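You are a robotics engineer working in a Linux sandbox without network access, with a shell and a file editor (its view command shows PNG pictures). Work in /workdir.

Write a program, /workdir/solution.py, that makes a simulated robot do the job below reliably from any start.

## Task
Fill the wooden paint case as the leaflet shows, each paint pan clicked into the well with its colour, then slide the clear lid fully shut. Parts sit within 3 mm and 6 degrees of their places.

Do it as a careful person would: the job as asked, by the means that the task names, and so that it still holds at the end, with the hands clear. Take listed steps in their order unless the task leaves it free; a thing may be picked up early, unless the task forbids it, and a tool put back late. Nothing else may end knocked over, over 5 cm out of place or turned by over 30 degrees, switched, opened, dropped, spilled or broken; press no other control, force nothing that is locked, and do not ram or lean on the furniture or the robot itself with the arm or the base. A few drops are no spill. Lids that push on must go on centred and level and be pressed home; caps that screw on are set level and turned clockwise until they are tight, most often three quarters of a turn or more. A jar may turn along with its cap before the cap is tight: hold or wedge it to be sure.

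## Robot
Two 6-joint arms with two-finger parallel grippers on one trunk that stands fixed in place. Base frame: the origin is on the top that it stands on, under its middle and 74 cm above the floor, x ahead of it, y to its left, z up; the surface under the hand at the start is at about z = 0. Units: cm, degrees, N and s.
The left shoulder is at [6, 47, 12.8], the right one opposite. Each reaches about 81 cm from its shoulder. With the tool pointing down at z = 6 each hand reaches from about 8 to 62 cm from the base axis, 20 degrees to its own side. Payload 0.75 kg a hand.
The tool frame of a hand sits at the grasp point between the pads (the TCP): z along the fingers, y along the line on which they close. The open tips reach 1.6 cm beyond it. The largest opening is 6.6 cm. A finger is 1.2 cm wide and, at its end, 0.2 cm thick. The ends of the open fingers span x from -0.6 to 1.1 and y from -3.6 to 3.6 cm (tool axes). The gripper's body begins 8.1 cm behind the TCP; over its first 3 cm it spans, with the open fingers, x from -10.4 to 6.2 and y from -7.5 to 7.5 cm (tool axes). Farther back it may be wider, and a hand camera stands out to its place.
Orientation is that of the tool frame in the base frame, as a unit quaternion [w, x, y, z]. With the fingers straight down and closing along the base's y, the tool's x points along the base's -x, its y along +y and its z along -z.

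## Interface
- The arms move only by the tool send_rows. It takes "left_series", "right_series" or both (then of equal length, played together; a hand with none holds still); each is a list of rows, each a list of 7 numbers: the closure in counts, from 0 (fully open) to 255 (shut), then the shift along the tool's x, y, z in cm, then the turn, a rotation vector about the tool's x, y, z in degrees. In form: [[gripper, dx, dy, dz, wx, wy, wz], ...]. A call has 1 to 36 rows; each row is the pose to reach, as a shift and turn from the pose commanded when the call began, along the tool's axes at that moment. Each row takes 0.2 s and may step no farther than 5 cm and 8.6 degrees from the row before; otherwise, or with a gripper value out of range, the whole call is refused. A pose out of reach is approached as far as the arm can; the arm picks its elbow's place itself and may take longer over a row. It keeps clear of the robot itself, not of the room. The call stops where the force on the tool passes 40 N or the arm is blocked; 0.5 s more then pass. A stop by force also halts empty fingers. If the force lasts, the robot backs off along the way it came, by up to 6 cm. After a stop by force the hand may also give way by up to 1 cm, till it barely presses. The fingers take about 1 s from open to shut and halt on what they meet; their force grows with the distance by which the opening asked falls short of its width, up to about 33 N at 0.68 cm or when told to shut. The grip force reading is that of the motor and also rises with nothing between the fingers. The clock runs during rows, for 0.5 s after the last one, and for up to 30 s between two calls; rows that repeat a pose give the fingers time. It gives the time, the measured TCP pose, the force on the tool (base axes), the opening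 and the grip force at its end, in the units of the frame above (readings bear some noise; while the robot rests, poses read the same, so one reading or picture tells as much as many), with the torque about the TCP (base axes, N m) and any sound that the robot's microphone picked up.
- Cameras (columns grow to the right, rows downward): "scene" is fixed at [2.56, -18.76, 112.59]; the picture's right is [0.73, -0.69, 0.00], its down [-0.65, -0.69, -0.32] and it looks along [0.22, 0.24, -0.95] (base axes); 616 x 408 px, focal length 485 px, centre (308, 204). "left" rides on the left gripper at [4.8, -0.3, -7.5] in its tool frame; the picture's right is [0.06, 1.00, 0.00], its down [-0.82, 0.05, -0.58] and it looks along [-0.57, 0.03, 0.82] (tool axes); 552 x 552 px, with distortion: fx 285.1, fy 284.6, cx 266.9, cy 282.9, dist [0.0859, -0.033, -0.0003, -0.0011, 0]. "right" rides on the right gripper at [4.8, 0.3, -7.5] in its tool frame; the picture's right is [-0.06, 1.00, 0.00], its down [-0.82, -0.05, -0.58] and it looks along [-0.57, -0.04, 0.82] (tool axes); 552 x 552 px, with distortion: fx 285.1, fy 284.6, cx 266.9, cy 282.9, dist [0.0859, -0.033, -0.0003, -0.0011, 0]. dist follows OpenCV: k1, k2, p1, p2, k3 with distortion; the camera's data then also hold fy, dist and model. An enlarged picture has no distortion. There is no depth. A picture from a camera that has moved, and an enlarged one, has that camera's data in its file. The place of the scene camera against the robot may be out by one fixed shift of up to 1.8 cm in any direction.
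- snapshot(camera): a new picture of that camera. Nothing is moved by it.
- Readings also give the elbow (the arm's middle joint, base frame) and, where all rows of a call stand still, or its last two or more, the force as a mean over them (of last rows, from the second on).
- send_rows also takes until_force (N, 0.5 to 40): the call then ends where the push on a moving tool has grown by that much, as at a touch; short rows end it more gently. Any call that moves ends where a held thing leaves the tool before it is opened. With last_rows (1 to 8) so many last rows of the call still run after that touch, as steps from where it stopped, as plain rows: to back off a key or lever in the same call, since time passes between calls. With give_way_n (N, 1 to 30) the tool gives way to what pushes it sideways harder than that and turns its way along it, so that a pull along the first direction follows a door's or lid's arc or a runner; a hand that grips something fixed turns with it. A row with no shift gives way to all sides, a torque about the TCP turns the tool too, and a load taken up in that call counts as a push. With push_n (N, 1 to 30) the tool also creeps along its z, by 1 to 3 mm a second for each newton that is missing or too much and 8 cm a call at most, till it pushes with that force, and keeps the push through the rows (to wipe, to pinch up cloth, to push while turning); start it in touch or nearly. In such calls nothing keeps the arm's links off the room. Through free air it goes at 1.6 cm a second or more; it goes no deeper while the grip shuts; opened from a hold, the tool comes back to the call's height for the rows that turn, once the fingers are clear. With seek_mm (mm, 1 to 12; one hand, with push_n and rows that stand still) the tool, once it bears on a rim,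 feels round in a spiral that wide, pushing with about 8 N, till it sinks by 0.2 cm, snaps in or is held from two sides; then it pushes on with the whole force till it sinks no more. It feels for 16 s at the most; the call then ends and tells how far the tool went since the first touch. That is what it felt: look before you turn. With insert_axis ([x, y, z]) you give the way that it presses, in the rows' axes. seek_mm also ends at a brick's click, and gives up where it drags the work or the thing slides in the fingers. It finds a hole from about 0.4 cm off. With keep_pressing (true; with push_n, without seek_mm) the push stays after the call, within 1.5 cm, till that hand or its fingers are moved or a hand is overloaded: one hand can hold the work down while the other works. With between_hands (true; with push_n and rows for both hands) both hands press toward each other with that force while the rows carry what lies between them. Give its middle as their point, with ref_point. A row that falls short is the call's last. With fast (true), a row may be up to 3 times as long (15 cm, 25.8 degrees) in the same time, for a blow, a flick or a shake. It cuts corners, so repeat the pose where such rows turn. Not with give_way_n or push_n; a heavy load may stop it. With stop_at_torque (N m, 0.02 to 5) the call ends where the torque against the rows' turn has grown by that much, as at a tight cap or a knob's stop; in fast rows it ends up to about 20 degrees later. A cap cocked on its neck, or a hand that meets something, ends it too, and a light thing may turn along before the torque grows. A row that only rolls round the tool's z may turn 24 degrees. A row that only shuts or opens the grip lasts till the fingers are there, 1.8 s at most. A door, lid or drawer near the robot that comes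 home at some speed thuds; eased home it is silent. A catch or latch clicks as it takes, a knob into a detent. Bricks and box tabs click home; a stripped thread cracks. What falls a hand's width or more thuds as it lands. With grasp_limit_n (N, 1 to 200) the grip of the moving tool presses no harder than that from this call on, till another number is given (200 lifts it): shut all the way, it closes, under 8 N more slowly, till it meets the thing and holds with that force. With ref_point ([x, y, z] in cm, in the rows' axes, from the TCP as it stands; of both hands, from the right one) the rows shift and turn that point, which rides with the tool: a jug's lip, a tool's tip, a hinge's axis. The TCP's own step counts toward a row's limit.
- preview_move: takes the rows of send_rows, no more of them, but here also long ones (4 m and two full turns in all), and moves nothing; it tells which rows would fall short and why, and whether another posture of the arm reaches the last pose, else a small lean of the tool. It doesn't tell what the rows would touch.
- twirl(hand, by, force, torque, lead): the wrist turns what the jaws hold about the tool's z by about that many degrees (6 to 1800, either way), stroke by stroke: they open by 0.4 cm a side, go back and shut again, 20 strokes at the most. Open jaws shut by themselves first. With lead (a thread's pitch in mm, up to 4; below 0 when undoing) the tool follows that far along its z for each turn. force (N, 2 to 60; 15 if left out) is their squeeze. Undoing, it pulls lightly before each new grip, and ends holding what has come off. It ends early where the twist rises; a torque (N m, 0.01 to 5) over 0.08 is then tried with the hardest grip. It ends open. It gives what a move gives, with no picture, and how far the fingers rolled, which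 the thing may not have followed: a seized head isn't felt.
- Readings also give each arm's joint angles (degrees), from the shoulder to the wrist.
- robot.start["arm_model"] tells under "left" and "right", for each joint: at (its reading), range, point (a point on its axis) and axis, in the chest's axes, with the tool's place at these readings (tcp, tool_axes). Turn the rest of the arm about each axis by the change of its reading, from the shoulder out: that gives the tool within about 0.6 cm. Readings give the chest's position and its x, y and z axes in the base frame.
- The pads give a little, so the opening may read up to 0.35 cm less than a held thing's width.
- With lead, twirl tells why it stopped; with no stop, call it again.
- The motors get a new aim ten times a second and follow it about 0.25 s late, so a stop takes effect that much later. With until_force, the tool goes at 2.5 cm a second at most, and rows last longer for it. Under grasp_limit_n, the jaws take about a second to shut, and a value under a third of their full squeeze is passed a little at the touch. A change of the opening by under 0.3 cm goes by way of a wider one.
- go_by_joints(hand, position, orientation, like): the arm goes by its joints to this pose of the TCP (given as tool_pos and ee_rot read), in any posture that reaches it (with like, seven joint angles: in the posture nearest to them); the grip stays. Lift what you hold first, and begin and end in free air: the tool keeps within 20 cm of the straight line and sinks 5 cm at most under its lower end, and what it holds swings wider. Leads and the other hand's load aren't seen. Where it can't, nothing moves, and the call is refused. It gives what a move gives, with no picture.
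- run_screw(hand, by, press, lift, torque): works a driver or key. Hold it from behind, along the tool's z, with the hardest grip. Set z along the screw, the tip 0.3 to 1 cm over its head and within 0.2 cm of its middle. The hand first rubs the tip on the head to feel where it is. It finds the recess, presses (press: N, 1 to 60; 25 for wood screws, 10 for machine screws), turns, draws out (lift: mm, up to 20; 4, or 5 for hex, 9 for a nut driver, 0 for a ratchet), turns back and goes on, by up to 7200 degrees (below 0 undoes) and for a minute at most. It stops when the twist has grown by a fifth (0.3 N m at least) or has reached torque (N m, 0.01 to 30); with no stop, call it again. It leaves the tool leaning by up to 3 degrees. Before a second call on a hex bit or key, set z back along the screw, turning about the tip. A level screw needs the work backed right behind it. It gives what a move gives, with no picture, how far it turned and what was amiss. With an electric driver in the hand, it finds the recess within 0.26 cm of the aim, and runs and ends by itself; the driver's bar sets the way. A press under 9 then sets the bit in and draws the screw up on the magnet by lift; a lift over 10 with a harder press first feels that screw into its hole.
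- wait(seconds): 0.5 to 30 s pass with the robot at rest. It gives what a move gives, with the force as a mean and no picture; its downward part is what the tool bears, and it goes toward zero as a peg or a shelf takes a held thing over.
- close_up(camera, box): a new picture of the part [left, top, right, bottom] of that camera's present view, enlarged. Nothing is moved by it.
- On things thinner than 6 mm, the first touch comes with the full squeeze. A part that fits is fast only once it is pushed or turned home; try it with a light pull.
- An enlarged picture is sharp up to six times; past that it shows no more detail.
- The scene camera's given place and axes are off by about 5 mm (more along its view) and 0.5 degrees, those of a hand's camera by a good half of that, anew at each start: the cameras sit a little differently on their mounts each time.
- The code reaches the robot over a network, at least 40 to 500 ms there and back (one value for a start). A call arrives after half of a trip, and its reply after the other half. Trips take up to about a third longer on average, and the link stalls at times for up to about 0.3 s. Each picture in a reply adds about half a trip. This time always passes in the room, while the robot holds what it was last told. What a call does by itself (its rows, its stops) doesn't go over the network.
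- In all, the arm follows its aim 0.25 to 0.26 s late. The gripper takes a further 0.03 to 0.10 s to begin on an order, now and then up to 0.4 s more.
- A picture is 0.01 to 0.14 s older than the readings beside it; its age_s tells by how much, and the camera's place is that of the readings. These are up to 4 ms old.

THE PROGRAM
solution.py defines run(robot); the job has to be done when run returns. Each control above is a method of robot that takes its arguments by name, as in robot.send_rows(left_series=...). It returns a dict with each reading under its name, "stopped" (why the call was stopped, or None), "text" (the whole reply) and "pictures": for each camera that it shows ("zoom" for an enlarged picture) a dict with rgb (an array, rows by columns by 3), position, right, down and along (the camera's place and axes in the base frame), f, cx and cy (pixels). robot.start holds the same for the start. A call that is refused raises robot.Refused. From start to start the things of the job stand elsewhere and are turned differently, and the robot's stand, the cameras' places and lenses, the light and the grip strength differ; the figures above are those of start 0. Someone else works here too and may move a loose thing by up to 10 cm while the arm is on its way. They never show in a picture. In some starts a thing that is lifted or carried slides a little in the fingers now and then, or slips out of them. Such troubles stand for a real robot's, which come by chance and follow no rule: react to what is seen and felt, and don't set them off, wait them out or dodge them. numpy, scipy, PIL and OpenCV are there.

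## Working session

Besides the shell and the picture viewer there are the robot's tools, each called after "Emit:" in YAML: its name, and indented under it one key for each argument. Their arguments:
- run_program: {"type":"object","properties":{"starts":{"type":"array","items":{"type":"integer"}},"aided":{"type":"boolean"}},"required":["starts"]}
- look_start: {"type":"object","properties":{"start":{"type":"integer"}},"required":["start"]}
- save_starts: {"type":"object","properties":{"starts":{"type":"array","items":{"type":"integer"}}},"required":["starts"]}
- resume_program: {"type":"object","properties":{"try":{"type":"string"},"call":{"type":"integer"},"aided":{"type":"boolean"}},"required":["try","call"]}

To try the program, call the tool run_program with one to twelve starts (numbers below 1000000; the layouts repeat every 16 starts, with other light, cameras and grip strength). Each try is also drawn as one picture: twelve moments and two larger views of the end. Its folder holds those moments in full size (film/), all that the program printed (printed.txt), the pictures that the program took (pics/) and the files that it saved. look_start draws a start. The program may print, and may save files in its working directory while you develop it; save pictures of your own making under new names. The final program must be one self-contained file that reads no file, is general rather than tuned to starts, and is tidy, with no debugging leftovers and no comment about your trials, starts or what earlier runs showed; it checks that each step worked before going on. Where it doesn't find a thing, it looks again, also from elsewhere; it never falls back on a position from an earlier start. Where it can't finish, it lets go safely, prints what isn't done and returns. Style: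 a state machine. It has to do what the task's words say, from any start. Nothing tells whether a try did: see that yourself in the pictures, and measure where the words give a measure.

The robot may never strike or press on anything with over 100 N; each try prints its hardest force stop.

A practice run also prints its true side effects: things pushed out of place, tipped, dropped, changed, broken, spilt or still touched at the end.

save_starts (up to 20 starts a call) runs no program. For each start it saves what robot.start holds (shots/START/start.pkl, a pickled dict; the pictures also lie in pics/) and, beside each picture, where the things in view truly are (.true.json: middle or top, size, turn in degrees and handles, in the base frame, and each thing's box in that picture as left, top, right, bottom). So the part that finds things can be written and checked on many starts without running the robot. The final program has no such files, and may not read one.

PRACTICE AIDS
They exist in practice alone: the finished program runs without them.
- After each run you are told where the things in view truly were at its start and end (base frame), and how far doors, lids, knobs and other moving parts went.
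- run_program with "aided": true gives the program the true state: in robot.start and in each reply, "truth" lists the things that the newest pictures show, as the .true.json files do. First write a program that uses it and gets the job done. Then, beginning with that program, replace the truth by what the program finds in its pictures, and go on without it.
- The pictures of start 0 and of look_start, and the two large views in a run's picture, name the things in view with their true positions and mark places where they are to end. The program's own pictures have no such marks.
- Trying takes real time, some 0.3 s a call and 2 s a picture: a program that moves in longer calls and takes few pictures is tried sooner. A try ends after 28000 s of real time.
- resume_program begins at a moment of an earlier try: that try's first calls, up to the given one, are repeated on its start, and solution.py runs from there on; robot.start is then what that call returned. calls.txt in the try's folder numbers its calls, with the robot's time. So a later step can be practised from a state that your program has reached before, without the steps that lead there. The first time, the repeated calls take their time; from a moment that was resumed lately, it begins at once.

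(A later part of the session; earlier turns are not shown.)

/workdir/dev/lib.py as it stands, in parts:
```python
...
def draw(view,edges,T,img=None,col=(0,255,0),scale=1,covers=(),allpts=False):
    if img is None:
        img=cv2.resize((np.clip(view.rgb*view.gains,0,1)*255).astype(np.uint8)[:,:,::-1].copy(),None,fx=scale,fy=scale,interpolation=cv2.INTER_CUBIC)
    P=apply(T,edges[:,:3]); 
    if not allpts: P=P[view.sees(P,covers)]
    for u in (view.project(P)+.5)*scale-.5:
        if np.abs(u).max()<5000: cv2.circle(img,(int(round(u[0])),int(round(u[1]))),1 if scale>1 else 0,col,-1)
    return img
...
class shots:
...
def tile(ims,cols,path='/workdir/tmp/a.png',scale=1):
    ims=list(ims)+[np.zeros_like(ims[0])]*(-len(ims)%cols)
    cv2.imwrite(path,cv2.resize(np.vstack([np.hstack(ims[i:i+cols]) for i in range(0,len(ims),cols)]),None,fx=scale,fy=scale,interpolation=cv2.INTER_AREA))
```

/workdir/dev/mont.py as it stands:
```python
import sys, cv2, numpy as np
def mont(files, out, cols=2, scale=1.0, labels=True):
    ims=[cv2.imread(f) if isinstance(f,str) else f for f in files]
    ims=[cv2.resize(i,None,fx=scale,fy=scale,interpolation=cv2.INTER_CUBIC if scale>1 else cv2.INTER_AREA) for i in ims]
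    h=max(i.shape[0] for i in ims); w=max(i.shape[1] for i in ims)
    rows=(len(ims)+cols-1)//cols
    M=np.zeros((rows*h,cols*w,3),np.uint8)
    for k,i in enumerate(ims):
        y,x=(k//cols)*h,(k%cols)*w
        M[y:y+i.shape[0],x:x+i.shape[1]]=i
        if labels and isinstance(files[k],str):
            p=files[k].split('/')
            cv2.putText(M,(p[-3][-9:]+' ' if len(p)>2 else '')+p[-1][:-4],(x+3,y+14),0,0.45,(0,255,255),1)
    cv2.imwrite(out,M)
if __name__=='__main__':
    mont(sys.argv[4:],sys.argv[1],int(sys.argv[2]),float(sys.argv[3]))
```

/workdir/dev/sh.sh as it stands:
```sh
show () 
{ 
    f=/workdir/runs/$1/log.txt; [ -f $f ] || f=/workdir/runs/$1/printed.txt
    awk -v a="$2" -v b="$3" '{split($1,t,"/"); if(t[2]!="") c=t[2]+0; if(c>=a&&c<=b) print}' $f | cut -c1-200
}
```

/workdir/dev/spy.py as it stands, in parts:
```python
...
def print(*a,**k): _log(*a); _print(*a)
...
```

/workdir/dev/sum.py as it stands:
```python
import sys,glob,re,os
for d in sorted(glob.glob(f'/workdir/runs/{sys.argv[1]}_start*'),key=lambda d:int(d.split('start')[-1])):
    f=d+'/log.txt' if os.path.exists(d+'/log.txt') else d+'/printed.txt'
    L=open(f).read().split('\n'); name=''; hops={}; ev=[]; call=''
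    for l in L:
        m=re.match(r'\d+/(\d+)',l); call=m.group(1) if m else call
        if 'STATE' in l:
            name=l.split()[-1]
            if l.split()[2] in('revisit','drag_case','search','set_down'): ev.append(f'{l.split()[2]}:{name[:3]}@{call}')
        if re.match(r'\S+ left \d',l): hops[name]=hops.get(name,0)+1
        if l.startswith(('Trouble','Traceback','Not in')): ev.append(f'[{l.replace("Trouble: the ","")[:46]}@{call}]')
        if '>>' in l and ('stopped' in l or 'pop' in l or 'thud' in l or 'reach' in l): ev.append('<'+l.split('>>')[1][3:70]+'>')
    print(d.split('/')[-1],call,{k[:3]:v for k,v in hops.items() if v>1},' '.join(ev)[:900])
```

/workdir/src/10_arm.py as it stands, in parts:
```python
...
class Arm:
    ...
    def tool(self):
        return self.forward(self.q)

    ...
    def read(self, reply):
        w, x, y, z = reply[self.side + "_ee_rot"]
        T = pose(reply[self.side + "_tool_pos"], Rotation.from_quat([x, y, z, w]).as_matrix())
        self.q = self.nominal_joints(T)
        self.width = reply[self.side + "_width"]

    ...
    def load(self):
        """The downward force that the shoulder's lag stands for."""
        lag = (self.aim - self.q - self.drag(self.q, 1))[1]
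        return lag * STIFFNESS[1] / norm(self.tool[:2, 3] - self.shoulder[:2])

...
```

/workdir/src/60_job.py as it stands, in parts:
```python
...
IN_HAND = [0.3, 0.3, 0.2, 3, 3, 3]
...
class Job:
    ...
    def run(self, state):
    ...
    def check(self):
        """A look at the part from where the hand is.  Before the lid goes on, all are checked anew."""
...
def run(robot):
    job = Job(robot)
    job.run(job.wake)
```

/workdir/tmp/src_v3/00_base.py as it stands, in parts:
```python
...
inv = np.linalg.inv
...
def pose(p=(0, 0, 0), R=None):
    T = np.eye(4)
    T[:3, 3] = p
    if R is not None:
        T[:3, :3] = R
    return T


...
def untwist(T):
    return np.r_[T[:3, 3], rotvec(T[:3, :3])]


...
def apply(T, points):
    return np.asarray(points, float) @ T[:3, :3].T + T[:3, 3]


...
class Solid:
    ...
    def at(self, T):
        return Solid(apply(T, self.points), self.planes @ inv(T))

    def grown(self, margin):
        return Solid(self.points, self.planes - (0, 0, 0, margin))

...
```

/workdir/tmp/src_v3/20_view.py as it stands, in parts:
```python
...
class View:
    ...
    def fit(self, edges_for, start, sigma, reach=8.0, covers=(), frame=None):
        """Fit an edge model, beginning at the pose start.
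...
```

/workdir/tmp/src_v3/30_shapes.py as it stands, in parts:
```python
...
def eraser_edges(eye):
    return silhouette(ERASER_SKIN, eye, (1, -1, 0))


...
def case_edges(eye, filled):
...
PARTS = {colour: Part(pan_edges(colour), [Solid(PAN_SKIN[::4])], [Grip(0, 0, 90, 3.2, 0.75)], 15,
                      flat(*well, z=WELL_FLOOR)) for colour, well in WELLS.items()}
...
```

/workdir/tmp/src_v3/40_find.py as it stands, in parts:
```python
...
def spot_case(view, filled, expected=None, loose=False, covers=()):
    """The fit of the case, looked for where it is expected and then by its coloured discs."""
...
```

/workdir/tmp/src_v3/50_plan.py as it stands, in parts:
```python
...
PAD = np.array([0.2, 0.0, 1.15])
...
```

Emit:
run_program:
  starts: [16,20,22,23,27,30,19,18,21,25]
  aided: true

```text
start 16: the program ran to its end; ended at 696 s after 588 calls; force stops 0; side effects: none; picture: runs/020_start16/film.png
truly, at the start (base frame, cm): wooden paint case middle [37.6, 20.8, 2.2], turned 89.0 degrees; mixing palette middle [28.3, 1.2, 0.8], turned 92.0 degrees; paint brush middle [16.3, 4.4, 0.6], turned 91.0 degrees; eraser middle [11.9, -12.7, 0.8], turned -67.0 degrees; clear sliding lid middle [34.1, -29.5, 1.1], turned 77.0 degrees; yellow paint pan middle [58.4, 33.3, 0.8], turned 155.0 degrees; red paint pan middle [20.2, 33.6, 0.8], turned 61.0 degrees; purple paint pan middle [15.8, 20.7, 0.8], turned -42.0 degrees; blue paint pan middle [37.2, 38.9, 0.8], turned -159.0 degrees; green paint pan middle [24.2, 23.5, 0.8], turned -110.0 degrees; taped stock carton middle [63.5, -40.0, 6.5], turned -88.0 degrees; taped stock carton middle [63.5, -75.0, 5.5], turned -92.0 degrees
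truly, at the end (base frame, cm): wooden paint case middle [37.6, 20.8, 2.2], turned 89.0 degrees; mixing palette middle [35.9, 28.5, 2.5], turned 89.0 degrees; paint brush middle [42.5, 18.1, 2.5], turned 89.0 degrees; eraser middle [42.8, 28.1, 2.5], turned -91.0 degrees; clear sliding lid middle [37.7, 21.2, 4.5], turned 89.0 degrees; yellow paint pan middle [33.1, 13.6, 2.5], turned 151.0 degrees; orange paint pan middle [33.2, 18.6, 2.5], turned 169.0 degrees; red paint pan middle [33.3, 23.6, 2.5], turned 110.0 degrees; purple paint pan middle [38.1, 13.5, 2.5], turned -71.0 degrees; blue paint pan middle [38.2, 18.5, 2.5], turned 175.0 degrees; green paint pan middle [38.3, 23.5, 2.5], turned -110.0 degrees; taped stock carton middle [63.5, -40.0, 6.5], turned -88.0 degrees
Trouble: the fingers did not close on the red.
Trouble: the red is no longer where it was seen.
Trouble: the eraser does not go down into its place.
Trouble: the eraser does not go down into its place.
The case is filled and its lid is shut.

start 20: the program ran to its end; ended at 666 s after 509 calls; force stops 0; side effects: none; picture: runs/020_start20/film.png
truly, at the start (base frame, cm): wooden paint case middle [34.0, 4.0, 2.2], turned -90.0 degrees; mixing palette middle [19.7, -28.6, 0.8], turned -32.0 degrees; paint brush middle [38.6, -13.4, 0.6], turned -165.0 degrees; eraser middle [25.1, -12.7, 0.8], turned 171.0 degrees; clear sliding lid middle [38.3, -38.9, 1.1], turned 113.0 degrees; yellow paint pan middle [22.0, 20.3, 0.8], turned -151.0 degrees; orange paint pan middle [30.6, 29.0, 0.8], turned 108.0 degrees; red paint pan middle [21.9, -3.7, 0.8], turned -70.0 degrees; purple paint pan middle [17.7, 4.7, 0.8], turned -128.0 degrees; blue paint pan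 middle [41.9, 26.1, 0.8], turned 13.0 degrees; green paint pan middle [34.3, 21.9, 0.8], turned -78.0 degrees; leaflet middle [61.1, 4.0, 13.3], turned -90.0 degrees
truly, at the end (base frame, cm): wooden paint case middle [34.0, 4.0, 2.2], turned -90.0 degrees; mixing palette middle [36.0, -3.8, 2.5], turned 90.0 degrees; paint brush middle [29.2, 6.7, 2.5], turned -90.0 degrees; eraser middle [29.2, -3.6, 2.5], turned -90.0 degrees; clear sliding lid middle [34.1, 3.5, 4.5], turned -90.0 degrees; yellow paint pan middle [38.4, 11.3, 2.5], turned 175.0 degrees; orange paint pan middle [38.4, 6.3, 2.5], turned 131.0 degrees; red paint pan middle [38.4, 1.3, 2.5], turned -71.0 degrees; purple paint pan middle [33.4, 11.3, 2.5], turned -155.0 degrees; blue paint pan middle [33.4, 6.3, 2.5], turned -6.0 degrees; green paint pan middle [33.4, 1.3, 2.5], turned -89.0 degrees; taped stock carton middle [63.5, -45.0, 6.5], turned -88.0 degrees
Trouble: the palette does not sit in its place.
Trouble: the lid is no longer where it was seen.
Trouble: the lid has slipped out of the fingers.
The case is filled and its lid is shut.

start 22: the program ran to its end; ended at 486 s after 365 calls; force stops 0; side effects: none; picture: runs/020_start22/film.png
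truly, at the start (base frame, cm): wooden paint case middle [37.6, 5.3, 2.2], turned -99.0 degrees; mixing palette middle [9.5, -24.7, 0.8], turned 69.0 degrees; paint brush middle [21.1, -15.6, 0.6], turned -79.0 degrees; eraser middle [14.7, 5.4, 0.8], turned 99.0 degrees; clear sliding lid middle [35.3, -26.9, 1.1], turned -100.0 degrees; yellow paint pan middle [26.3, 35.9, 0.8], turned 132.0 degrees; orange paint pan middle [16.7, 27.6, 0.8], turned 74.0 degrees; red paint pan middle [31.1, 23.2, 0.8], turned -62.0 degrees; purple paint pan middle [3.0, 20.4, 0.8], turned 4.0 degrees; green paint pan middle [20.9, 7.2, 0.8], turned 175.0 degrees; leaflet middle [61.2, 6.9, 13.3], turned -89.0 degrees
truly, at the end (base frame, cm): wooden paint case middle [37.6, 5.3, 2.2], turned -99.0 degrees; mixing palette middle [38.3, -2.6, 2.5], turned 81.0 degrees; paint brush middle [33.2, 8.7, 2.5], turned -99.0 degrees; eraser middle [31.6, -1.3, 2.5], turned 81.0 degrees; clear sliding lid middle [37.5, 4.9, 4.5], turned -99.0 degrees; yellow paint pan middle [43.1, 11.8, 2.5], turned 53.0 degrees; orange paint pan middle [42.3, 6.9, 2.5], turned 125.0 degrees; red paint pan middle [41.6, 1.9, 2.5], turned -59.0 degrees; purple paint pan middle [38.2, 12.6, 2.5], turned -11.0 degrees; blue paint pan middle [37.4, 7.7, 2.5], turned -143.0 degrees; green paint pan middle [36.6, 2.7, 2.5], turned -178.0 degrees; taped stock carton middle [63.5, -45.0, 6.5], turned -88.0 degrees
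The case is filled and its lid is shut.

start 23: the program ran to its end; ended at 553 s after 345 calls; force stops 0; side effects: none; picture: runs/020_start23/film.png
truly, at the start (base frame, cm): wooden paint case middle [24.0, 4.0, 2.2], turned -90.0 degrees; mixing palette middle [-1.0, -22.0, 0.8], turned 11.0 degrees; paint brush middle [8.4, -10.8, 0.6], turned -78.0 degrees; eraser middle [1.5, -31.7, 0.8], turned -6.0 degrees; clear sliding lid middle [25.3, -25.3, 1.1], turned -83.0 degrees; yellow paint pan middle [11.6, 2.7, 0.8], turned 32.0 degrees; orange paint pan middle [37.3, 15.1, 0.8], turned -83.0 degrees; red paint pan middle [28.6, 32.0, 0.8], turned 147.0 degrees; purple paint pan middle [34.1, 22.4, 0.8], turned -63.0 degrees; blue paint pan middle [37.1, -4.8, 0.8], turned 93.0 degrees; green paint pan middle [19.5, 22.8, 0.8], turned 103.0 degrees; leaflet middle [51.3, 3.8, 13.3], turned -89.0 degrees
truly, at the end (base frame, cm): wooden paint case middle [24.0, 4.0, 2.2], turned -90.0 degrees; mixing palette middle [25.9, -3.7, 2.5], turned -90.0 degrees; paint brush middle [7.4, -10.1, 0.6], turned -72.0 degrees; eraser middle [19.1, -3.4, 2.5], turned -90.0 degrees; clear sliding lid middle [25.3, -25.3, 1.1], turned -83.0 degrees; yellow paint pan middle [28.4, 11.3, 2.5], turned -13.0 degrees; orange paint pan middle [28.4, 6.3, 2.5], turned 92.0 degrees; red paint pan middle [28.4, 1.3, 2.5], turned 168.0 degrees; purple paint pan middle [23.4, 11.3, 2.5], turned -99.0 degrees; blue paint pan middle [23.4, 6.3, 2.5], turned 146.0 degrees; green paint pan middle [23.4, 1.3, 2.5], turned 94.0 degrees; taped stock carton middle [53.5, -45.0, 6.5], turned -88.0 degrees
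Trouble: there is no clear way for the left hand.
Trouble: there is no clear way for the left hand.
Trouble: there is no clear way for the left hand.
Trouble: there is no clear way for the left hand.
Trouble: there is no clear way for the left hand.
Trouble: there is no clear way for the left hand.
Trouble: there is no clear way for the left hand.
Trouble: there is no clear way for the left hand.
Trouble: there is no clear way for the left hand.
Not in place: brush, lid.

start 27: the program ran to its end; ended at 523 s after 394 calls; force stops 0; side effects: none; picture: runs/020_start27/film.png
truly, at the start (base frame, cm): wooden paint case middle [36.3, 5.0, 2.2], turned -89.0 degrees; mixing palette middle [23.3, 4.8, 0.8], turned 7.0 degrees; paint brush middle [13.5, -4.8, 0.6], turned 93.0 degrees; eraser middle [3.6, -8.9, 0.8], turned -84.0 degrees; clear sliding lid middle [32.8, -25.0, 1.1], turned -129.0 degrees; yellow paint pan middle [21.0, 32.0, 0.8], turned -89.0 degrees; orange paint pan middle [4.7, 10.5, 0.8], turned -91.0 degrees; red paint pan middle [48.4, 21.4, 0.8], turned -18.0 degrees; purple paint pan middle [41.1, 23.0, 0.8], turned -135.0 degrees; blue paint pan middle [19.4, 19.7, 0.8], turned -166.0 degrees; green paint pan middle [21.7, 26.9, 0.8], turned -166.0 degrees; leaflet middle [60.6, -4.6, 13.3], turned -89.0 degrees
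truly, at the end (base frame, cm): wooden paint case middle [36.3, 5.0, 2.2], turned -89.0 degrees; mixing palette middle [38.3, -2.7, 2.5], turned 91.0 degrees; paint brush middle [31.5, 7.7, 2.6], turned -89.0 degrees; eraser middle [31.5, -2.6, 2.5], turned -89.0 degrees; clear sliding lid middle [36.4, 4.6, 4.5], turned -89.0 degrees; yellow paint pan middle [40.6, 12.4, 2.5], turned -139.0 degrees; orange paint pan middle [40.7, 7.4, 2.5], turned -136.0 degrees; red paint pan middle [40.8, 2.4, 2.5], turned 24.0 degrees; purple paint pan middle [35.6, 12.3, 2.5], turned 166.0 degrees; blue paint pan middle [35.7, 7.3, 2.5], turned -145.0 degrees; green paint pan middle [35.8, 2.3, 2.5], turned 152.0 degrees; taped stock carton middle [63.5, -45.0, 6.5], turned -88.0 degrees
Trouble: there is no clear way for the right hand.
The case is filled and its lid is shut.

start 30: the program ran to its end; ended at 633 s after 417 calls; force stops 0; side effects: none; picture: runs/020_start30/film.png
truly, at the start (base frame, cm): wooden paint case middle [37.1, -5.6, 2.2], turned -75.0 degrees; mixing palette middle [22.9, -36.9, 0.8], turned 93.0 degrees; paint brush middle [18.9, -9.3, 0.6], turned -98.0 degrees; eraser middle [16.2, -24.3, 0.8], turned -20.0 degrees; clear sliding lid middle [40.0, -32.6, 1.1], turned -91.0 degrees; yellow paint pan middle [6.8, 13.5, 0.8], turned -74.0 degrees; orange paint pan middle [17.4, 10.9, 0.8], turned 129.0 degrees; red paint pan middle [29.9, 21.0, 0.8], turned 36.0 degrees; purple paint pan middle [12.9, -7.8, 0.8], turned -143.0 degrees; blue paint pan middle [37.5, 15.3, 0.8], turned 153.0 degrees; green paint pan middle [38.0, 29.7, 0.8], turned -133.0 degrees; leaflet middle [60.2, -4.7, 13.3], turned -91.0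 degrees
truly, at the end (base frame, cm): wooden paint case middle [37.2, -4.9, 2.2], turned -82.0 degrees; mixing palette middle [40.3, -12.1, 2.5], turned 98.0 degrees; eraser middle [33.5, -12.9, 2.5], turned -81.0 degrees; clear sliding lid middle [37.3, -5.3, 4.5], turned -82.0 degrees; yellow paint pan middle [40.5, 3.0, 2.5], turned 8.0 degrees; orange paint pan middle [41.2, -1.9, 2.5], turned 55.0 degrees; red paint pan middle [41.9, -6.9, 2.5], turned -52.0 degrees; green paint pan middle [37.0, -7.6, 2.5], turned 136.0 degrees; taped stock carton middle [63.5, -55.0, 6.5], turned -88.0 degrees
The case is filled and its lid is shut.

start 19: the program ran to its end; ended at 1925 s after 976 calls; force stops 0; side effects: none; picture: runs/020_start19/film.png
truly, at the start (base frame, cm): wooden paint case middle [31.3, 3.3, 2.2], turned -92.0 degrees; mixing palette middle [15.0, -20.0, 0.8], turned -3.0 degrees; paint brush middle [15.4, -6.6, 0.6], turned -106.0 degrees; eraser middle [4.8, -23.3, 0.8], turned -25.0 degrees; clear sliding lid middle [24.1, -39.0, 1.1], turned 73.0 degrees; yellow paint pan middle [12.4, 24.5, 0.8], turned -41.0 degrees; orange paint pan middle [28.4, 30.0, 0.8], turned 22.0 degrees; red paint pan middle [24.0, 23.3, 0.8], turned 43.0 degrees; purple paint pan middle [35.2, 24.0, 0.8], turned 63.0 degrees; blue paint pan middle [8.7, -5.6, 0.8], turned 33.0 degrees; green paint pan middle [13.2, 12.4, 0.8], turned 166.0 degrees; leaflet middle [56.2, 2.2, 13.3], turned -89.0 degrees
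truly, at the end (base frame, cm): wooden paint case middle [31.3, 3.3, 2.2], turned -92.0 degrees; mixing palette middle [15.0, -20.0, 0.8], turned -3.0 degrees; paint brush middle [15.4, -6.6, 0.6], turned -106.0 degrees; eraser middle [4.8, -23.3, 0.8], turned -25.0 degrees; clear sliding lid middle [24.1, -39.0, 1.1], turned 73.0 degrees; yellow paint pan middle [36.0, 10.5, 2.5], turned 27.0 degrees; orange paint pan middle [35.8, 5.5, 2.5], turned 54.0 degrees; red paint pan middle [35.6, 0.5, 2.5], turned 74.0 degrees; purple paint pan middle [35.2, 24.0, 0.8], turned 63.0 degrees; blue paint pan middle [33.1, 7.6, 3.0], turned -122.0 degrees; green paint pan middle [30.6, 0.7, 2.5], turned -157.0 degrees; taped stock carton middle [58.5, -50.0, 6.5], turned -88.0 degrees
Trouble: the left arm was stopped on its way.
Trouble: the blue is not to be seen.
Trouble: the blue is not to be seen.
Trouble: the blue is not to be seen.
Trouble: the blue is not to be seen.
Trouble: the blue is not to be seen.
Trouble: the blue is not to be seen.
Trouble: the blue is not to be seen.
Trouble: the blue is not to be seen.
Not in place: blue, purple, palette, eraser, brush, lid.

start 18: the program ran to its end; ended at 800 s after 516 calls; force stops 0; side effects: none; picture: runs/020_start18/film.png
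truly, at the start (base frame, cm): wooden paint case middle [34.1, 9.2, 2.2], turned 95.0 degrees; mixing palette middle [15.4, -15.6, 0.8], turned 177.0 degrees; paint brush middle [15.7, 20.2, 0.6], turned -70.0 degrees; eraser middle [7.3, -11.7, 0.8], turned -4.0 degrees; clear sliding lid middle [34.1, -22.0, 1.1], turned -95.0 degrees; yellow paint pan middle [39.4, 32.0, 0.8], turned 88.0 degrees; orange paint pan middle [8.3, 28.9, 0.8], turned 112.0 degrees; red paint pan middle [24.3, 31.9, 0.8], turned -126.0 degrees; purple paint pan middle [36.5, 26.2, 0.8], turned -110.0 degrees; blue paint pan middle [19.3, 39.4, 0.8], turned -99.0 degrees; green paint pan middle [45.4, 25.3, 0.8], turned 59.0 degrees; leaflet middle [60.7, 9.4, 13.3], turned -92.0 degrees
truly, at the end (base frame, cm): wooden paint case middle [34.2, 9.1, 2.2], turned 95.0 degrees; mixing palette middle [31.5, 16.6, 2.5], turned 95.0 degrees; paint brush middle [39.3, 6.8, 2.5], turned 95.0 degrees; eraser middle [38.3, 17.0, 2.5], turned 95.0 degrees; clear sliding lid middle [34.2, 9.6, 4.5], turned 95.0 degrees; yellow paint pan middle [30.5, 1.4, 2.5], turned 31.0 degrees; orange paint pan middle [30.0, 6.4, 2.5], turned -162.0 degrees; red paint pan middle [29.5, 11.4, 2.5], turned -93.0 degrees; purple paint pan middle [35.5, 1.9, 2.5], turned -169.0 degrees; blue paint pan middle [35.0, 6.9, 2.5], turned -104.0 degrees; green paint pan middle [34.5, 11.9, 2.5], turned 87.0 degrees; taped stock carton middle [63.5, -40.0, 6.5], turned -88.0 degrees
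Trouble: the eraser is no longer where it was seen.
Trouble: the eraser does not go down into its place.
Trouble: the lid is no longer where it was seen.
The case is filled and its lid is shut.

start 21: the program ran to its end; ended at 501 s after 383 calls; force stops 0; side effects: none; picture: runs/020_start21/film.png
truly, at the start (base frame, cm): wooden paint case middle [34.0, 4.0, 2.2], turned -90.0 degrees; mixing palette middle [25.1, -13.0, 0.8], turned -109.0 degrees; paint brush middle [22.2, 1.2, 0.6], turned -97.0 degrees; eraser middle [44.2, -13.1, 0.8], turned -82.0 degrees; clear sliding lid middle [27.0, -31.1, 1.1], turned 84.0 degrees; yellow paint pan middle [20.7, 25.4, 0.8], turned 18.0 degrees; orange paint pan middle [14.8, 25.5, 0.8], turned -154.0 degrees; red paint pan middle [47.0, 6.9, 0.8], turned 103.0 degrees; purple paint pan middle [16.8, 2.0, 0.8], turned -50.0 degrees; blue paint pan middle [14.6, 32.9, 0.8], turned -96.0 degrees; green paint pan middle [49.8, 32.4, 0.8], turned -38.0 degrees; leaflet middle [60.6, 3.9, 13.3], turned -91.0 degrees
truly, at the end (base frame, cm): wooden paint case middle [33.9, 4.7, 2.2], turned -98.0 degrees; mixing palette middle [34.7, -3.2, 2.5], turned -98.0 degrees; paint brush middle [29.6, 8.2, 2.5], turned -98.0 degrees; eraser middle [28.1, -2.1, 2.5], turned -98.0 degrees; clear sliding lid middle [33.9, 4.3, 4.5], turned -98.0 degrees; yellow paint pan middle [39.3, 11.3, 2.5], turned -17.0 degrees; orange paint pan middle [38.6, 6.4, 2.5], turned -78.0 degrees; red paint pan middle [37.9, 1.4, 2.5], turned 113.0 degrees; purple paint pan middle [34.3, 12.0, 2.5], turned -70.0 degrees; blue paint pan middle [33.7, 7.1, 2.5], turned -83.0 degrees; green paint pan middle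 [33.0, 2.1, 2.5], turned -85.0 degrees; taped stock carton middle [63.5, -45.0, 6.5], turned -88.0 degrees
Trouble: the red is no longer where it was seen.
The case is filled and its lid is shut.

start 25: the program ran to its end; ended at 628 s after 392 calls; force stops 0; side effects: none; picture: runs/020_start25/film.png
truly, at the start (base frame, cm): wooden paint case middle [36.9, 3.0, 2.2], turned -101.0 degrees; mixing palette middle [19.0, 5.0, 0.8], turned -97.0 degrees; paint brush middle [11.6, 17.7, 0.6], turned 94.0 degrees; eraser middle [13.7, -1.9, 0.8], turned 66.0 degrees; clear sliding lid middle [29.9, -33.0, 1.1], turned 168.0 degrees; yellow paint pan middle [28.8, 24.0, 0.8], turned 64.0 degrees; orange paint pan middle [45.3, 22.1, 0.8], turned -89.0 degrees; red paint pan middle [21.6, 12.5, 0.8], turned -5.0 degrees; purple paint pan middle [35.4, 26.7, 0.8], turned -3.0 degrees; blue paint pan middle [22.9, 24.6, 0.8], turned 94.0 degrees; green paint pan middle [37.2, 34.0, 0.8], turned -32.0 degrees; leaflet middle [60.6, 3.0, 13.3], turned -93.0 degrees
truly, at the end (base frame, cm): wooden paint case middle [37.0, 3.1, 2.2], turned -100.0 degrees; mixing palette middle [37.5, -4.8, 2.5], turned -100.0 degrees; paint brush middle [32.6, 6.9, 2.6], turned -100.0 degrees; eraser middle [30.8, -3.3, 2.5], turned 80.0 degrees; clear sliding lid middle [37.0, 2.6, 4.5], turned -100.0 degrees; yellow paint pan middle [42.6, 9.5, 2.5], turned 12.0 degrees; orange paint pan middle [41.7, 4.6, 2.5], turned 136.0 degrees; red paint pan middle [40.8, -0.4, 2.5], turned 170.0 degrees; purple paint pan middle [37.7, 10.4, 2.5], turned -66.0 degrees; blue paint pan middle [36.8, 5.5, 2.5], turned 90.0 degrees; green paint pan middle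 [35.9, 0.5, 2.5], turned -169.0 degrees; taped stock carton middle [63.5, -45.0, 6.5], turned -88.0 degrees
Trouble: the red is no longer where it was seen.
The case is filled and its lid is shut.
```

```bash
cd /workdir; python3 dev/sum.py 020 | cut -c1-420; . dev/sh.sh; echo; show 020_start23 300 325 | grep -v '   lower\|   line' | cut -c1-150 | head -40;  echo; grep -n -B14 -A22 'stopped on its way' runs/020_start19/log.txt | grep -v '   lower\|   line' | cut -c1-170
```

```text
020_start16 586 {'era': 15} [fingers did not close on the red.@71] [red is no longer where it was seen.@78] search:red@82 set_down:red@92 search:ora@128 [eraser does not go down into its place.@393] [eraser does not go down into its place.@463] set_down:era@467 set_down:lid@537
020_start18 514 {'era': 9} set_down:pal@242 set_down:era@284 [eraser is no longer where it was seen.@298] search:era@302 [eraser does not go down into its place.@376] set_down:era@380 [lid is no longer where it was seen.@451] search:lid@455 set_down:lid@465
020_start19 974 {} <stopped in row 18 (left hand): the held thing left the tool; the co> [left arm was stopped on its way.@194] search:blu@198 [blue is not to be seen.@302] search:blu@304 [blue is not to be seen.@398] search:blu@400 [blue is not to be seen.@494] search:blu@496 [blue is not to be seen.@590] search:blu@592 [blue is not to be seen.@686] search:blu@688 [blue is not to be seen.@782] search:blu@784 [blue i
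020_start20 506 {'pal': 5, 'era': 4} [palette does not sit in its place.@278] search:pal@280 set_down:pal@297 [lid is no longer where it was seen.@445] search:lid@449 [lid has slipped out of the fingers.@459] <stopped (right hand): the held thing left the tool; the commanded p> search:lid@465
020_start21 381 {} [red is no longer where it was seen.@65] search:red@69 drag_case:red@77
020_start22 362 {'pal': 2} 
020_start23 341 {} [Trouble: there is no clear way for the left ha@309] [Trouble: there is no clear way for the left ha@313] set_down:bru@317 [Trouble: there is no clear way for the left ha@317] set_down:bru@321 [Trouble: there is no clear way for the left ha@321] set_down:bru@325 [Trouble: there is no clear way for the left ha@325] set_down:bru@329 [Trouble: there is no clear way for the left ha@329] set_down:bru@33
020_start25 390 {'era': 2} [red is no longer where it was seen.@65] search:red@69
020_start27 391 {} set_down:era@281 [Trouble: there is no clear way for the right h@281] set_down:era@285
020_start30 415 {} set_down:red@71 set_down:gre@179 drag_case:lid@370

484/300    truth eraser [-0.1  0.   2.5] yaw 0.0 tilt 0 [1.7, 3.2] case [24.0, 4.0, 2.2] -90.0 0
484/300 seated eraser [-0.09 -0.06 -0.    0.    0.01  0.32] 1.0 49 rise -0.03
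484/300 STATE choose eraser
484/300 STATE approach brush
484/300 plan brush left 1.7 [  9.38 -12.23   2.03] pitch 12 width 1.2 3.2 spot False
494/302 STATE grasp brush
494/303 part [ 0.01  0.01 -0.11 -0.01  0.05  0.11] 1.0 119
502/308 grasped [ 0.04  0.05 -0.08  0.32  0.06  0.11] 1.1
504/309 STATE carry brush
Trouble: there is no clear way for the left hand.
504/309 STATE recover brush
508/313 STATE carry brush
Trouble: there is no clear way for the left hand.
508/313 STATE recover brush
513/317 STATE put_aside brush
513/317 STATE set_down brush
Trouble: there is no clear way for the left hand.
513/317 STATE recover brush
518/321 STATE put_aside brush
518/321 STATE set_down brush
Trouble: there is no clear way for the left hand.
518/321 STATE recover brush
523/325 STATE put_aside brush
523/325 STATE set_down brush
Trouble: there is no clear way for the left hand.
523/325 STATE recover brush

148-340/184 case (array([-0.02, -0.01, -0.02, -0.12, -0.15,  0.13]), np.float64(0.92), 398)
149-340/185    truth green [-0.08 -0.01  2.5 ] yaw -5.0 tilt 0 [1.7, 3.2] case [31.3, 3.3, 2.2] -92.0 0
150-340/185 seated green [-0.01  0.01 -0.01 -0.02  0.02  0.  ] 0.75 36 rise 0.0
151-340/185 STATE choose green
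152-340/185 STATE approach blue
153-340/185 plan blue left 1.44 [ 9.15 -5.51  2.42] pitch -12 width 3.2 5.2 spot False
154-345/186 STATE grasp blue
155-345/187 part [-0.02 -0.08 -0.01 -0.    0.01  0.  ] 1.0 48
159-354/192 grasped [ 0.02 -0.1  -0.02  0.15  0.    0.06] 3.03
160-356/193 STATE carry blue
161-361/194    >> ['stopped in row 18 (left hand): the held thing left the tool; the commanded pose is now the measured one']
162:Trouble: the left arm was stopped on its way.
163-361/194 STATE recover blue
164-367/198 STATE choose blue
165-367/198 STATE search blue
166-369/200 case (array([-0.03,  0.02,  0.02, -0.13,  0.04,  0.08]), np.float64(0.85), 550)
167-374/202 case (array([-0.01,  0.05,  0.03, -0.07,  0.03, -0.03]), np.float64(0.86), 441)
168-383/205 case (array([ 0.11, -0.03,  0.03,  0.04, -0.21, -0.18]), np.float64(0.86), 428)
169-392/208 case (array([-0.02, -0.08, -0.01,  0.13, -0.07,  0.1 ]), np.float64(0.92), 510)
170-397/210 case (array([-0.09,  0.09,  0.02,  0.22, -0.01,  0.03]), np.float64(0.93), 544)
171-406/213 case (array([ 0.05,  0.01, -0.  ,  0.21,  0.04, -0.11]), np.float64(0.9), 503)
172-417/217 case (array([-0.  , -0.02, -0.07, -0.04, -0.2 , -0.01]), np.float64(0.79), 551)
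173-421/219 case None
174-424/221 case None
175-427/223 case (array([ 0.19,  0.22, -0.05, -0.04, -0.18,  0.3 ]), np.float64(0.75), 449)
176-430/225 case (array([-0.21, -0.16, -0.05,  0.01, -0.09, -0.08]), np.float64(0.83), 403)
177-439/228 case (array([-0.14, -0.05,  0.02,  0.04,  0.1 , -0.07]), np.float64(0.87), 428)
178-442/230 case None
179-446/232 case None
180-449/234 case (array([ 0.01,  0.08, -0.08,  0.24, -0.03,  0.05]), np.float64(0.78), 535)
181-452/236 case (array([ 0.19, -0.06, -0.09,  0.23, -0.09, -0.12]), np.float64(0.8), 304)
182-465/240 case None
183-468/242 case (array([-0.08,  0.04, -0.05, -0.06,  0.02,  0.1 ]), np.float64(0.92), 400)
184-471/244 case (array([-0.11, -0.03, -0.04, -0.1 ,  0.2 , -0.22]), np.float64(0.65), 348)
```

```bash
cd /workdir && cat > tmp/v3.py <<'E'
exec(open('/workdir/dev/lib.py').read())
S=shots('020_start19')
tile([S[k].rgb[:,:,::-1] for k in (200,202,208)],3)
E
python3 tmp/v3.py; grep -h 'truth blue' runs/020_start19/log.txt; python3 - <<'E'
import glob,json
f=sorted(glob.glob('/workdir/runs/020_start19/pics/*true.json'))
print(len(f), f[-1:])
if f:
    for t in json.load(open(f[-1]))['things']:
        if 'blue' in t['name']: print(t)
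E
```

```text
0 []
```

View /workdir/tmp/a.png

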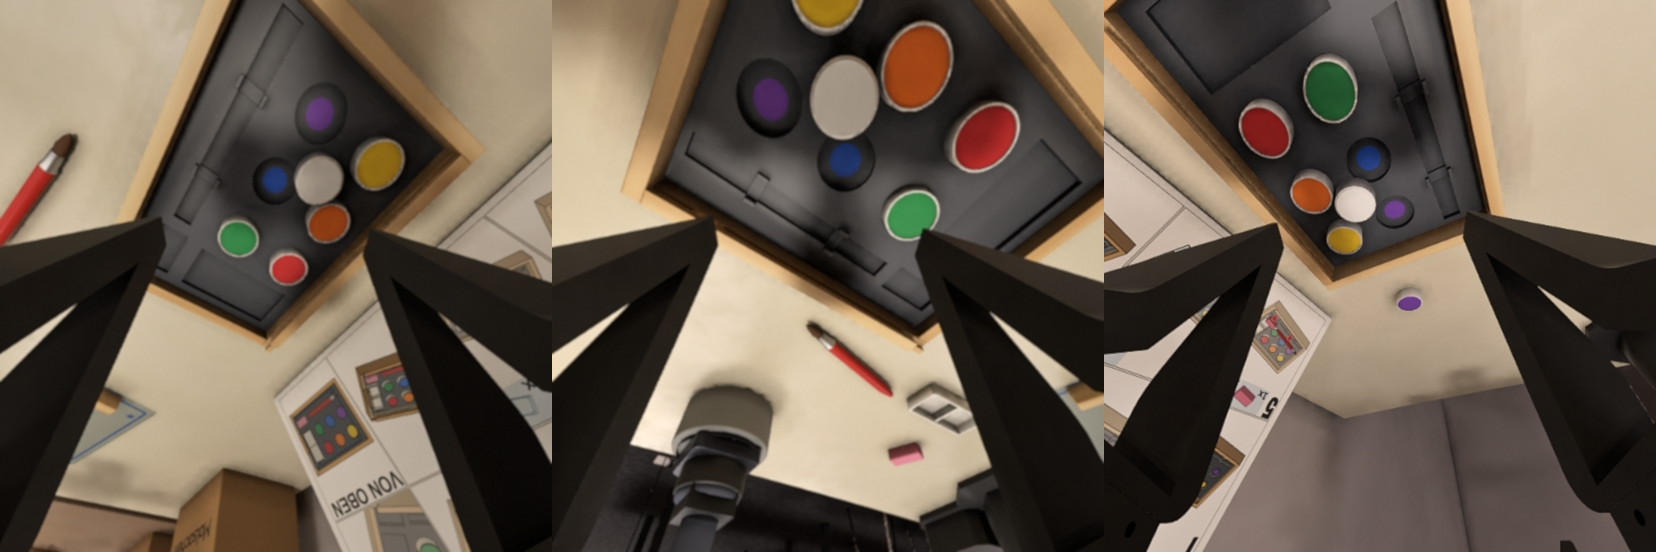

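```bash
cd /workdir && . dev/sh.sh; show 020_start16 315 372 | grep -v '   lower' | sed 's/np.float64//g; s/array//g' | cut -c1-110 | head -60; echo; show 020_start20 232 280 | grep -v '   lower\|   line'| sed 's/np.float64//g; s/array//g' | cut -c1-120
```

```text
404/315 case (([-0.01,  0.02,  0.01,  0.05,  0.1 ,  0.01]), (0.91), 503)
404/316    truth palette [-0.03 -0.07  2.5 ] yaw 0.0 tilt 0 [1.7, 3.2] case [37.6, 20.8, 2.2] 89.0 0
404/316 seated palette [-0.01 -0.02  0.   -0.01  0.01  0.09] 0.95 171 rise 0.01
404/316 STATE choose palette
404/316 STATE approach eraser
404/316 plan eraser left 3.74 [ 12.56 -13.07   2.45] pitch 12 width 2.0 4.0 spot False
408/317 STATE grasp eraser
408/318 part [-0.14 -0.09  0.03 -0.01 -0.    0.52] 1.0 73
413/322 grasped [ 0.01  0.03 -0.08  0.32  0.07  0.18] 1.89
415/323 STATE carry eraser
421/325 held [ 0.05 -0.02 -0.15 -0.27  0.22 -0.23] 1.0 45 1
421/325 case (([-0.03, -0.02, -0.03,  0.15,  0.47, -0.3 ]), (0.9), 175)
421/325 STATE insert eraser
422/327 held [ 0.01 -0.   -0.04  0.23  0.58 -0.06] 1.0 44 1
422/327 case (([-0.05, -0.02, -0.06,  0.14,  0.42,  0.  ]), (0.89), 159)
425/330    line [-0.18 -0.01  0.    0.92  1.45  0.33] 0.32
426/331    line [-0.05 -0.05  0.    0.98  1.19  0.35] 0.3
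428/333 left 0 0.6514585740859604 [ 0.1  -0.03  0.65  0.69  0.79  0.2 ]
429/335 held [ 0.    0.   -0.01 -0.09  0.52 -0.07] 1.0 44 1
429/335 case (([ 0.02, -0.06, -0.11,  0.18,  0.41,  0.06]), (0.88), 156)
430/337    line [-0.09 -0.02  0.    0.08  1.    0.28] 0.32
431/338    line [-0.01 -0.01  0.    0.15  0.76  0.31] 0.32
433/340 left 1 0.6811906001915524 [ 0.12 -0.    0.68  0.08  0.44  0.38]
434/342 held [ 0.   -0.   -0.01  0.08  0.86 -0.03] 1.0 44 1
434/342 case (([-0.05,  0.06, -0.09,  0.18,  0.63, -0.05]), (0.82), 148)
436/344    line [-0.15 -0.    0.    0.8   1.45 -0.1 ] 0.34
436/345    line [-0.06 -0.    0.    0.71  1.19 -0.07] 0.33
437/346    line [-0.04 -0.07  0.    0.71  1.02 -0.21] 0.34
438/347    line [-0.03 -0.07  0.    0.71  1.02 -0.21] 0.34
439/348    line [ 0.06  0.2   0.    1.32  0.77 -0.54] 0.31
440/349    line [-0.03 -0.04  0.    0.8   0.97 -0.2 ] 0.36
441/351 left 2 0.6851045921431855 [ 0.1  -0.1   0.69  0.39  0.98  0.16]
442/353 held [-0.    0.    0.   -0.08  0.73  0.08] 1.0 44 1
442/353 case (([ 0.03, -0.02, -0.1 ,  0.21,  0.6 , -0.15]), (0.84), 147)
444/355    line [-0.01  0.17  0.    0.17  1.01  0.25] 0.35
445/356    line [-0.05  0.04  0.   -0.21  0.97 -0.31] 0.31
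446/357    line [-0.02  0.03  0.   -0.13  0.91 -0.3 ] 0.33
447/359 left 3 0.6659703963382153 [ 0.16 -0.03  0.67  0.02  0.18 -0.11]
448/361 held [-0.   -0.   -0.01  0.05  0.98  0.11] 1.0 44 1
448/361 case (([ 0.01,  0.01, -0.12,  0.21,  0.62,  0.07]), (0.82), 145)
450/363    line [-0.19  0.08  0.    0.68  1.34 -0.21] 0.45
451/364    line [-0.04 -0.15  0.    0.05  1.08  0.18] 0.45
452/365    line [0.01 0.1  0.   0.74 0.93 0.09] 0.42
453/366    line [-0.    0.03  0.    0.58  0.95  0.01] 0.44
454/368 left 4 0.6820406634551257 [ 0.1  -0.07  0.68  0.23  0.75  0.22]
455/370 held [-0.01  0.    0.01 -0.12  0.6   0.01] 1.0 44 1
455/370 case (([-0.04, -0.04, -0.1 ,  0.19,  0.58,  0.12]), (0.78), 136)
457/372    line [-0.11  0.01  0.    0.22  1.07  0.25] 0.44

317/234    >> ['heard: snap']
317/234 left 0 0.07165452764018099 [ 0.03  0.09  0.07  1.59  1.28 -0.03]
318/235 STATE press purple
323/239 pressed [-0.01 -0.05 -0.07  0.2   0.27 -0.08] 4.1146987781325555 ['heard: snap']
324/240 pressed [-0.01 -0.06 -0.08  0.29  0.34 -0.08] 9.056007737607745 ['heard: snap']
325/241 STATE check purple
329/244 case (([-0.01,  0.02, -0.  , -0.16,  0.08,  0.01]), (0.92), 538)
329/245    truth purple [-0.  -0.   2.5] yaw -5.0 tilt 0 [1.7, 3.2] case [34.0, 4.0, 2.2] -90.0 0
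329/245 seated purple [-0.02  0.02  0.01 -0.   -0.02 -0.  ] 1.0 48 rise 0.0
329/245 STATE choose purple
329/245 STATE approach palette
329/245 plan palette right 0.4 [ 20.39 -28.82   2.2 ] pitch 0 width 0.3 2.3 spot False
336/247 STATE grasp palette
336/248 part [-0.17  0.08 -0.04 -0.03 -0.1   0.21] 0.82 133
342/253 grasped [ 0.02  0.04 -0.11 -0.51  0.67  0.12] 0.21
344/254 STATE carry palette
349/256 held [-0.01  0.02  0.38  1.01 -0.32 -0.15] 0.88 76 1
349/256 case (([0.04, 0.03, 0.05, 0.01, 0.54, 0.16]), (0.95), 122)
349/256 STATE insert palette
350/258 held [-0.   -0.    0.01  0.06 -0.19  0.01] 0.87 75 1
350/258 case (([-0.02, -0.03,  0.09, -0.01,  0.63, -0.05]), (0.9), 85)
358/267 left 0 0.15343678334516975 [ 0.03 -0.01  0.15  0.06 -0.21 -0.1 ]
360/268 STATE check palette
363/271 case (([ 0.04,  0.02, -0.04,  0.18,  0.  , -0.09]), (0.88), 471)
363/272    truth palette [0.  0.1 2.7] yaw 0.0 tilt 7 [1.7, 3.7] case [34.0, 4.0, 2.2] -90.0 0
363/272 seated palette [-0.15  0.06  0.01  0.04 -0.01  0.21] 0.59 105 rise 0.5
363/272 STATE choose palette
363/272 STATE inspect palette
368/274 case (([-0.02,  0.05, -0.01,  0.15, -0.07, -0.  ]), (0.94), 474)
368/274 seated palette [0.01 0.05 0.01 0.04 0.01 0.18] 0.92 166 rise 0.45
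380/278 case (([ 0.  , -0.08, -0.07,  0.06, -0.25,  0.08]), (0.97), 602)
380/278 seated palette [-0.01  0.06  0.   -0.03  0.03  0.06] 0.76 124 rise 0.28
Trouble: the palette does not sit in its place.
380/278 STATE recover palette
382/280 STATE choose palette
382/280 STATE search palette
```

```bash
cd /workdir && cat > dev/t_prior.py <<'E'
exec(open('/workdir/dev/lib.py').read())
def go(run,name,nmax=3):
    S=shots(run); C=pickle.load(open(f'runs/{run}/check.pkl','rb'))
    for cp,c in C.items():
        if c['state']!='insert' or c['job']['name']!=name: continue
        hold=c['job']['hold']; filled=c['scene']['filled']; case=c['scene']['case']
        for k in [k for k in S if k>=cp][:nmax]:
            v=S[k]; covers=[s.at(v.tool@hold) for s in PARTS[name].solids]+[solid.at(case@PARTS[n].seat).grown(-0.25) for n in filled for solid in PARTS[n].solids]
            out=''
            for sz,sr in ((0.07,0.25),(0.15,0.6),(0.5,2)):
                f=v.fit(lambda eye: case_edges(eye, filled), case, [0.6,0.6,sz,sr,sr,3], 9,covers)
                out+=' | %.2f %s'%(f.score,untwist(inv(case@PARTS[name].seat)@f.pose@PARTS[name].seat)[:5])
            print(run[4:],k,out)
go('020_start16','eraser',2); go('020_start20','palette',2); go('020_start20','eraser'); go('020_start18','eraser',2)
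E
python3 dev/t_prior.py;  . dev/sh.sh; for r in 16 18 20; do grep -h 'plan eraser\|STATE insert eraser\| left [0-9]' runs/020_start$r/log.txt | awk '/plan eraser/{f=1} f' | cut -c1-100 | awk 'NR<=4 || /plan/ || $4<0.3' | head -9; done
```

```text
start16 325  | 0.91 [ 0.01 -0.01 -0.1   0.15  0.47] | 0.93 [ 0.01 -0.01 -0.13  0.41  0.55] | 0.92 [ 0.01 -0.01 -0.13  0.55  0.58]
start16 327  | 0.89 [-0.04 -0.02 -0.13  0.14  0.42] | 0.88 [-0.04 -0.03 -0.15  0.38  0.48] | 0.88 [-0.05 -0.04 -0.15  0.55  0.5 ]
start16 399  | 0.88 [ 0.01 -0.01 -0.16  0.21  0.52] | 0.87 [ 0.   -0.01 -0.19  0.46  0.63] | 0.88 [ 0.   -0.02 -0.2   0.67  0.66]
start16 401  | 0.75 [-0.06 -0.07 -0.19  0.22  0.68] | 0.76 [-0.07 -0.07 -0.21  0.45  0.76] | 0.76 [-0.08 -0.08 -0.22  0.66  0.78]
start16 488  | 0.93 [ 0.01  0.   -0.02 -0.05  0.19] | 0.92 [ 0.01 -0.   -0.02 -0.1   0.21] | 0.92 [ 0.01 -0.   -0.02 -0.19  0.2 ]
start16 490  | 0.88 [-0.02 -0.07 -0.06  0.05  0.17] | 0.89 [-0.02 -0.07 -0.07  0.11  0.2 ] | 0.89 [-0.02 -0.07 -0.07  0.13  0.2 ]
start20 256  | 0.95 [ 0.02 -0.   -0.02  0.01  0.55] | 0.95 [ 0.01 -0.   -0.01  0.09  0.81] | 0.95 [ 0.01 -0.01  0.    0.23  0.9 ]
start20 258  | 0.90 [-0.   -0.04  0.   -0.01  0.63] | 0.92 [-0.   -0.04  0.02  0.03  0.92] | 0.93 [-0.   -0.05  0.03  0.12  1.  ]
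start20 317  | 0.73 [ 0.02 -0.   -0.04  0.04  0.7 ] | 0.89 [ 0.01 -0.   -0.02  0.15  1.3 ] | 0.90 [ 0.01 -0.01 -0.01  0.25  1.43]
start20 319  | 0.78 [ 0.01  0.   -0.07 -0.03  0.88] | 0.85 [ 0.02 -0.01 -0.03  0.03  1.26] | 0.86 [ 0.02 -0.02 -0.01  0.11  1.36]
start20 369  | 0.92 [ 0.01 -0.01 -0.14  0.19  0.34] | 0.93 [ 0.   -0.01 -0.18  0.47  0.45] | 0.94 [ 0.   -0.01 -0.2   0.67  0.48]
start20 371  | 0.88 [-0.05 -0.   -0.15  0.15  0.37] | 0.88 [-0.06 -0.01 -0.18  0.41  0.46] | 0.89 [-0.06 -0.01 -0.2   0.63  0.51]
start20 379  | 0.90 [ 0.   -0.02 -0.25  0.2   0.15] | 0.90 [-0.   -0.03 -0.28  0.3   0.21] | 0.90 [-0.   -0.03 -0.28  0.39  0.22]
start18 314  | 0.86 [-0.09 -0.02 -0.08  0.29  0.47] | 0.84 [ 0.03  0.01  0.15 -0.4  -0.24] | 0.89 [-0.12 -0.03 -0.17  0.99  0.75]
start18 316  | 0.85 [-0.15 -0.09 -0.18  0.17  0.68] | 0.85 [-0.16 -0.1  -0.21  0.46  0.78] | 0.86 [-0.16 -0.1  -0.21  0.57  0.81]
start18 401  | 0.91 [ 0.    0.    0.05 -0.03  0.12] | 0.90 [0.   0.   0.04 0.08 0.14] | 0.90 [0.   0.   0.04 0.16 0.13]
start18 403  | 0.87 [-0.05 -0.1   0.    0.    0.15] | 0.88 [-0.05 -0.1  -0.01  0.11  0.22] | 0.89 [-0.05 -0.1  -0.01  0.22  0.23]
404/316 plan eraser left 3.74 [ 12.56 -13.07   2.45] pitch 12 width 2.0 4.0 spot False
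421/325 STATE insert eraser
428/333 left 0 0.6514585740859604 [ 0.1  -0.03  0.65  0.69  0.79  0.2 ]
433/340 left 1 0.6811906001915524 [ 0.12 -0.    0.68  0.08  0.44  0.38]
548/478 plan eraser left 1.61 [44.21 35.98  2.3 ] pitch 0 width 2.0 4.0 spot False
569/497 left 0 0.1436732132149494 [ 0.05 -0.04  0.14  0.43  1.15 -0.04]
574/502 plan brush left 0.77 [17.14  5.13  1.88] pitch 0 width 1.2 3.2 spot False
595/520 left 0 0.05409819652206571 [0.03 0.17 0.05 0.68 0.58 0.09]
634/548 plan lid left 1.34 [34.1  -3.84  2.3 ] pitch 12 width 1.6 3.6 spot False
434/274 plan eraser right 0.54 [  7.59 -11.81   2.3 ] pitch 0 width 2.0 4.0 spot [20.  0.  0.  0.  0
478/295 plan eraser left 1.77 [20.19  0.09  2.3 ] pitch 0 width 2.0 4.0 spot False
496/304 plan eraser left 2.87 [15.11 -6.03  2.45] pitch 12 width 2.0 4.0 spot False
514/314 STATE insert eraser
600/391 plan eraser left 3.76 [32.5  23.97  2.37] pitch -12 width 2.0 3.0 spot False
634/419 left 1 0.040339091100823676 [-0.06 -0.09  0.04  0.2   0.34  0.09]
639/424 plan brush left 0.48 [16.66 18.57  1.88] pitch 0 width 1.2 3.2 spot False
668/441 left 0 0.01697079900149645 [-0.01  0.03  0.02  0.2   0.29  0.06]
728/476 plan lid left 1.3 [23.12 -4.81  2.3 ] pitch 12 width 1.6 3.6 spot False
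482/359 plan eraser right 1.81 [ 25.9  -12.97   2.3 ] pitch 0 width 2.0 4.0 spot False
500/369 STATE insert eraser
507/377 left 0 0.5586792961767393 [-0.   -0.02  0.56 -0.13  0.26  0.  ]
513/385 left 1 0.45161052989433204 [-0.02  0.06  0.45 -0.57  0.25  0.21]
533/409 left 3 0.09951304224886126 [ 0.08  0.07  0.1  -0.27  0.37 -0.33]
563/435 left 0 0.08662265023777094 [-0.02 -0.04  0.09 -0.21  0.09 -0.08]
```

```bash
cd /workdir && cat > tmp/v2.py <<'E'
exec(open('/workdir/dev/lib.py').read())
ims=[]
for run,cp,call in (('020_start16',325,327),('020_start16',325,370),('020_start18',314,316),('020_start16',488,490)):
    S=shots(run); C=pickle.load(open(f'runs/{run}/check.pkl','rb'))
    v=S[call]; c=C[cp]; hold=c['job']['hold']; filled=c['scene']['filled']; case=c['scene']['case']; name=c['job']['name']
    h=v.fit(eraser_edges,v.tool@hold,IN_HAND,12,frame=v.tool@pose(PAD)); h=v.fit(eraser_edges,h.pose,IN_HAND,6,frame=v.tool@pose(PAD))
    covers=[s.at(h.pose) for s in PARTS[name].solids]
    f=spot_case(v,filled,case,covers=covers)
    print(run,call,untwist(inv(f.pose@PARTS[name].seat)@h.pose),np.sqrt(np.diag(inv(h.weight+1e-6*np.eye(6)))))
    im=cv2.resize((np.clip(v.rgb*v.gains,0,1)**0.6*255).astype(np.uint8)[:,:,::-1].copy(),None,fx=4,fy=4,interpolation=cv2.INTER_CUBIC)
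    im=draw(v,case_edges(apply(inv(f.pose),v.eye),filled),f.pose,img=im,scale=4,covers=covers)
    im=draw(v,eraser_edges(apply(inv(h.pose),v.eye)),h.pose,img=im,scale=4,col=(255,255,0))
    ims.append(im[110*4:330*4,210*4:330*4])
tile(ims,4)
E
python3 tmp/v2.py
```

```text
020_start16 327 [ -0.05   0.07   1.52  -1.63  -0.5  179.99] [0.02 0.01 0.04 0.88 0.86 0.37]
020_start16 370 [  0.06   0.04   1.27  -1.05   0.24 179.94] [0.02 0.01 0.04 0.9  0.8  0.39]
020_start18 316 [   0.06    0.06    1.73    2.15   -0.66 -179.91] [0.02 0.01 0.05 0.9  0.87 0.39]
020_start16 490 [  0.     0.14   1.44  -1.97  -0.13 179.92] [0.01 0.01 0.04 1.04 1.48 0.46]
```

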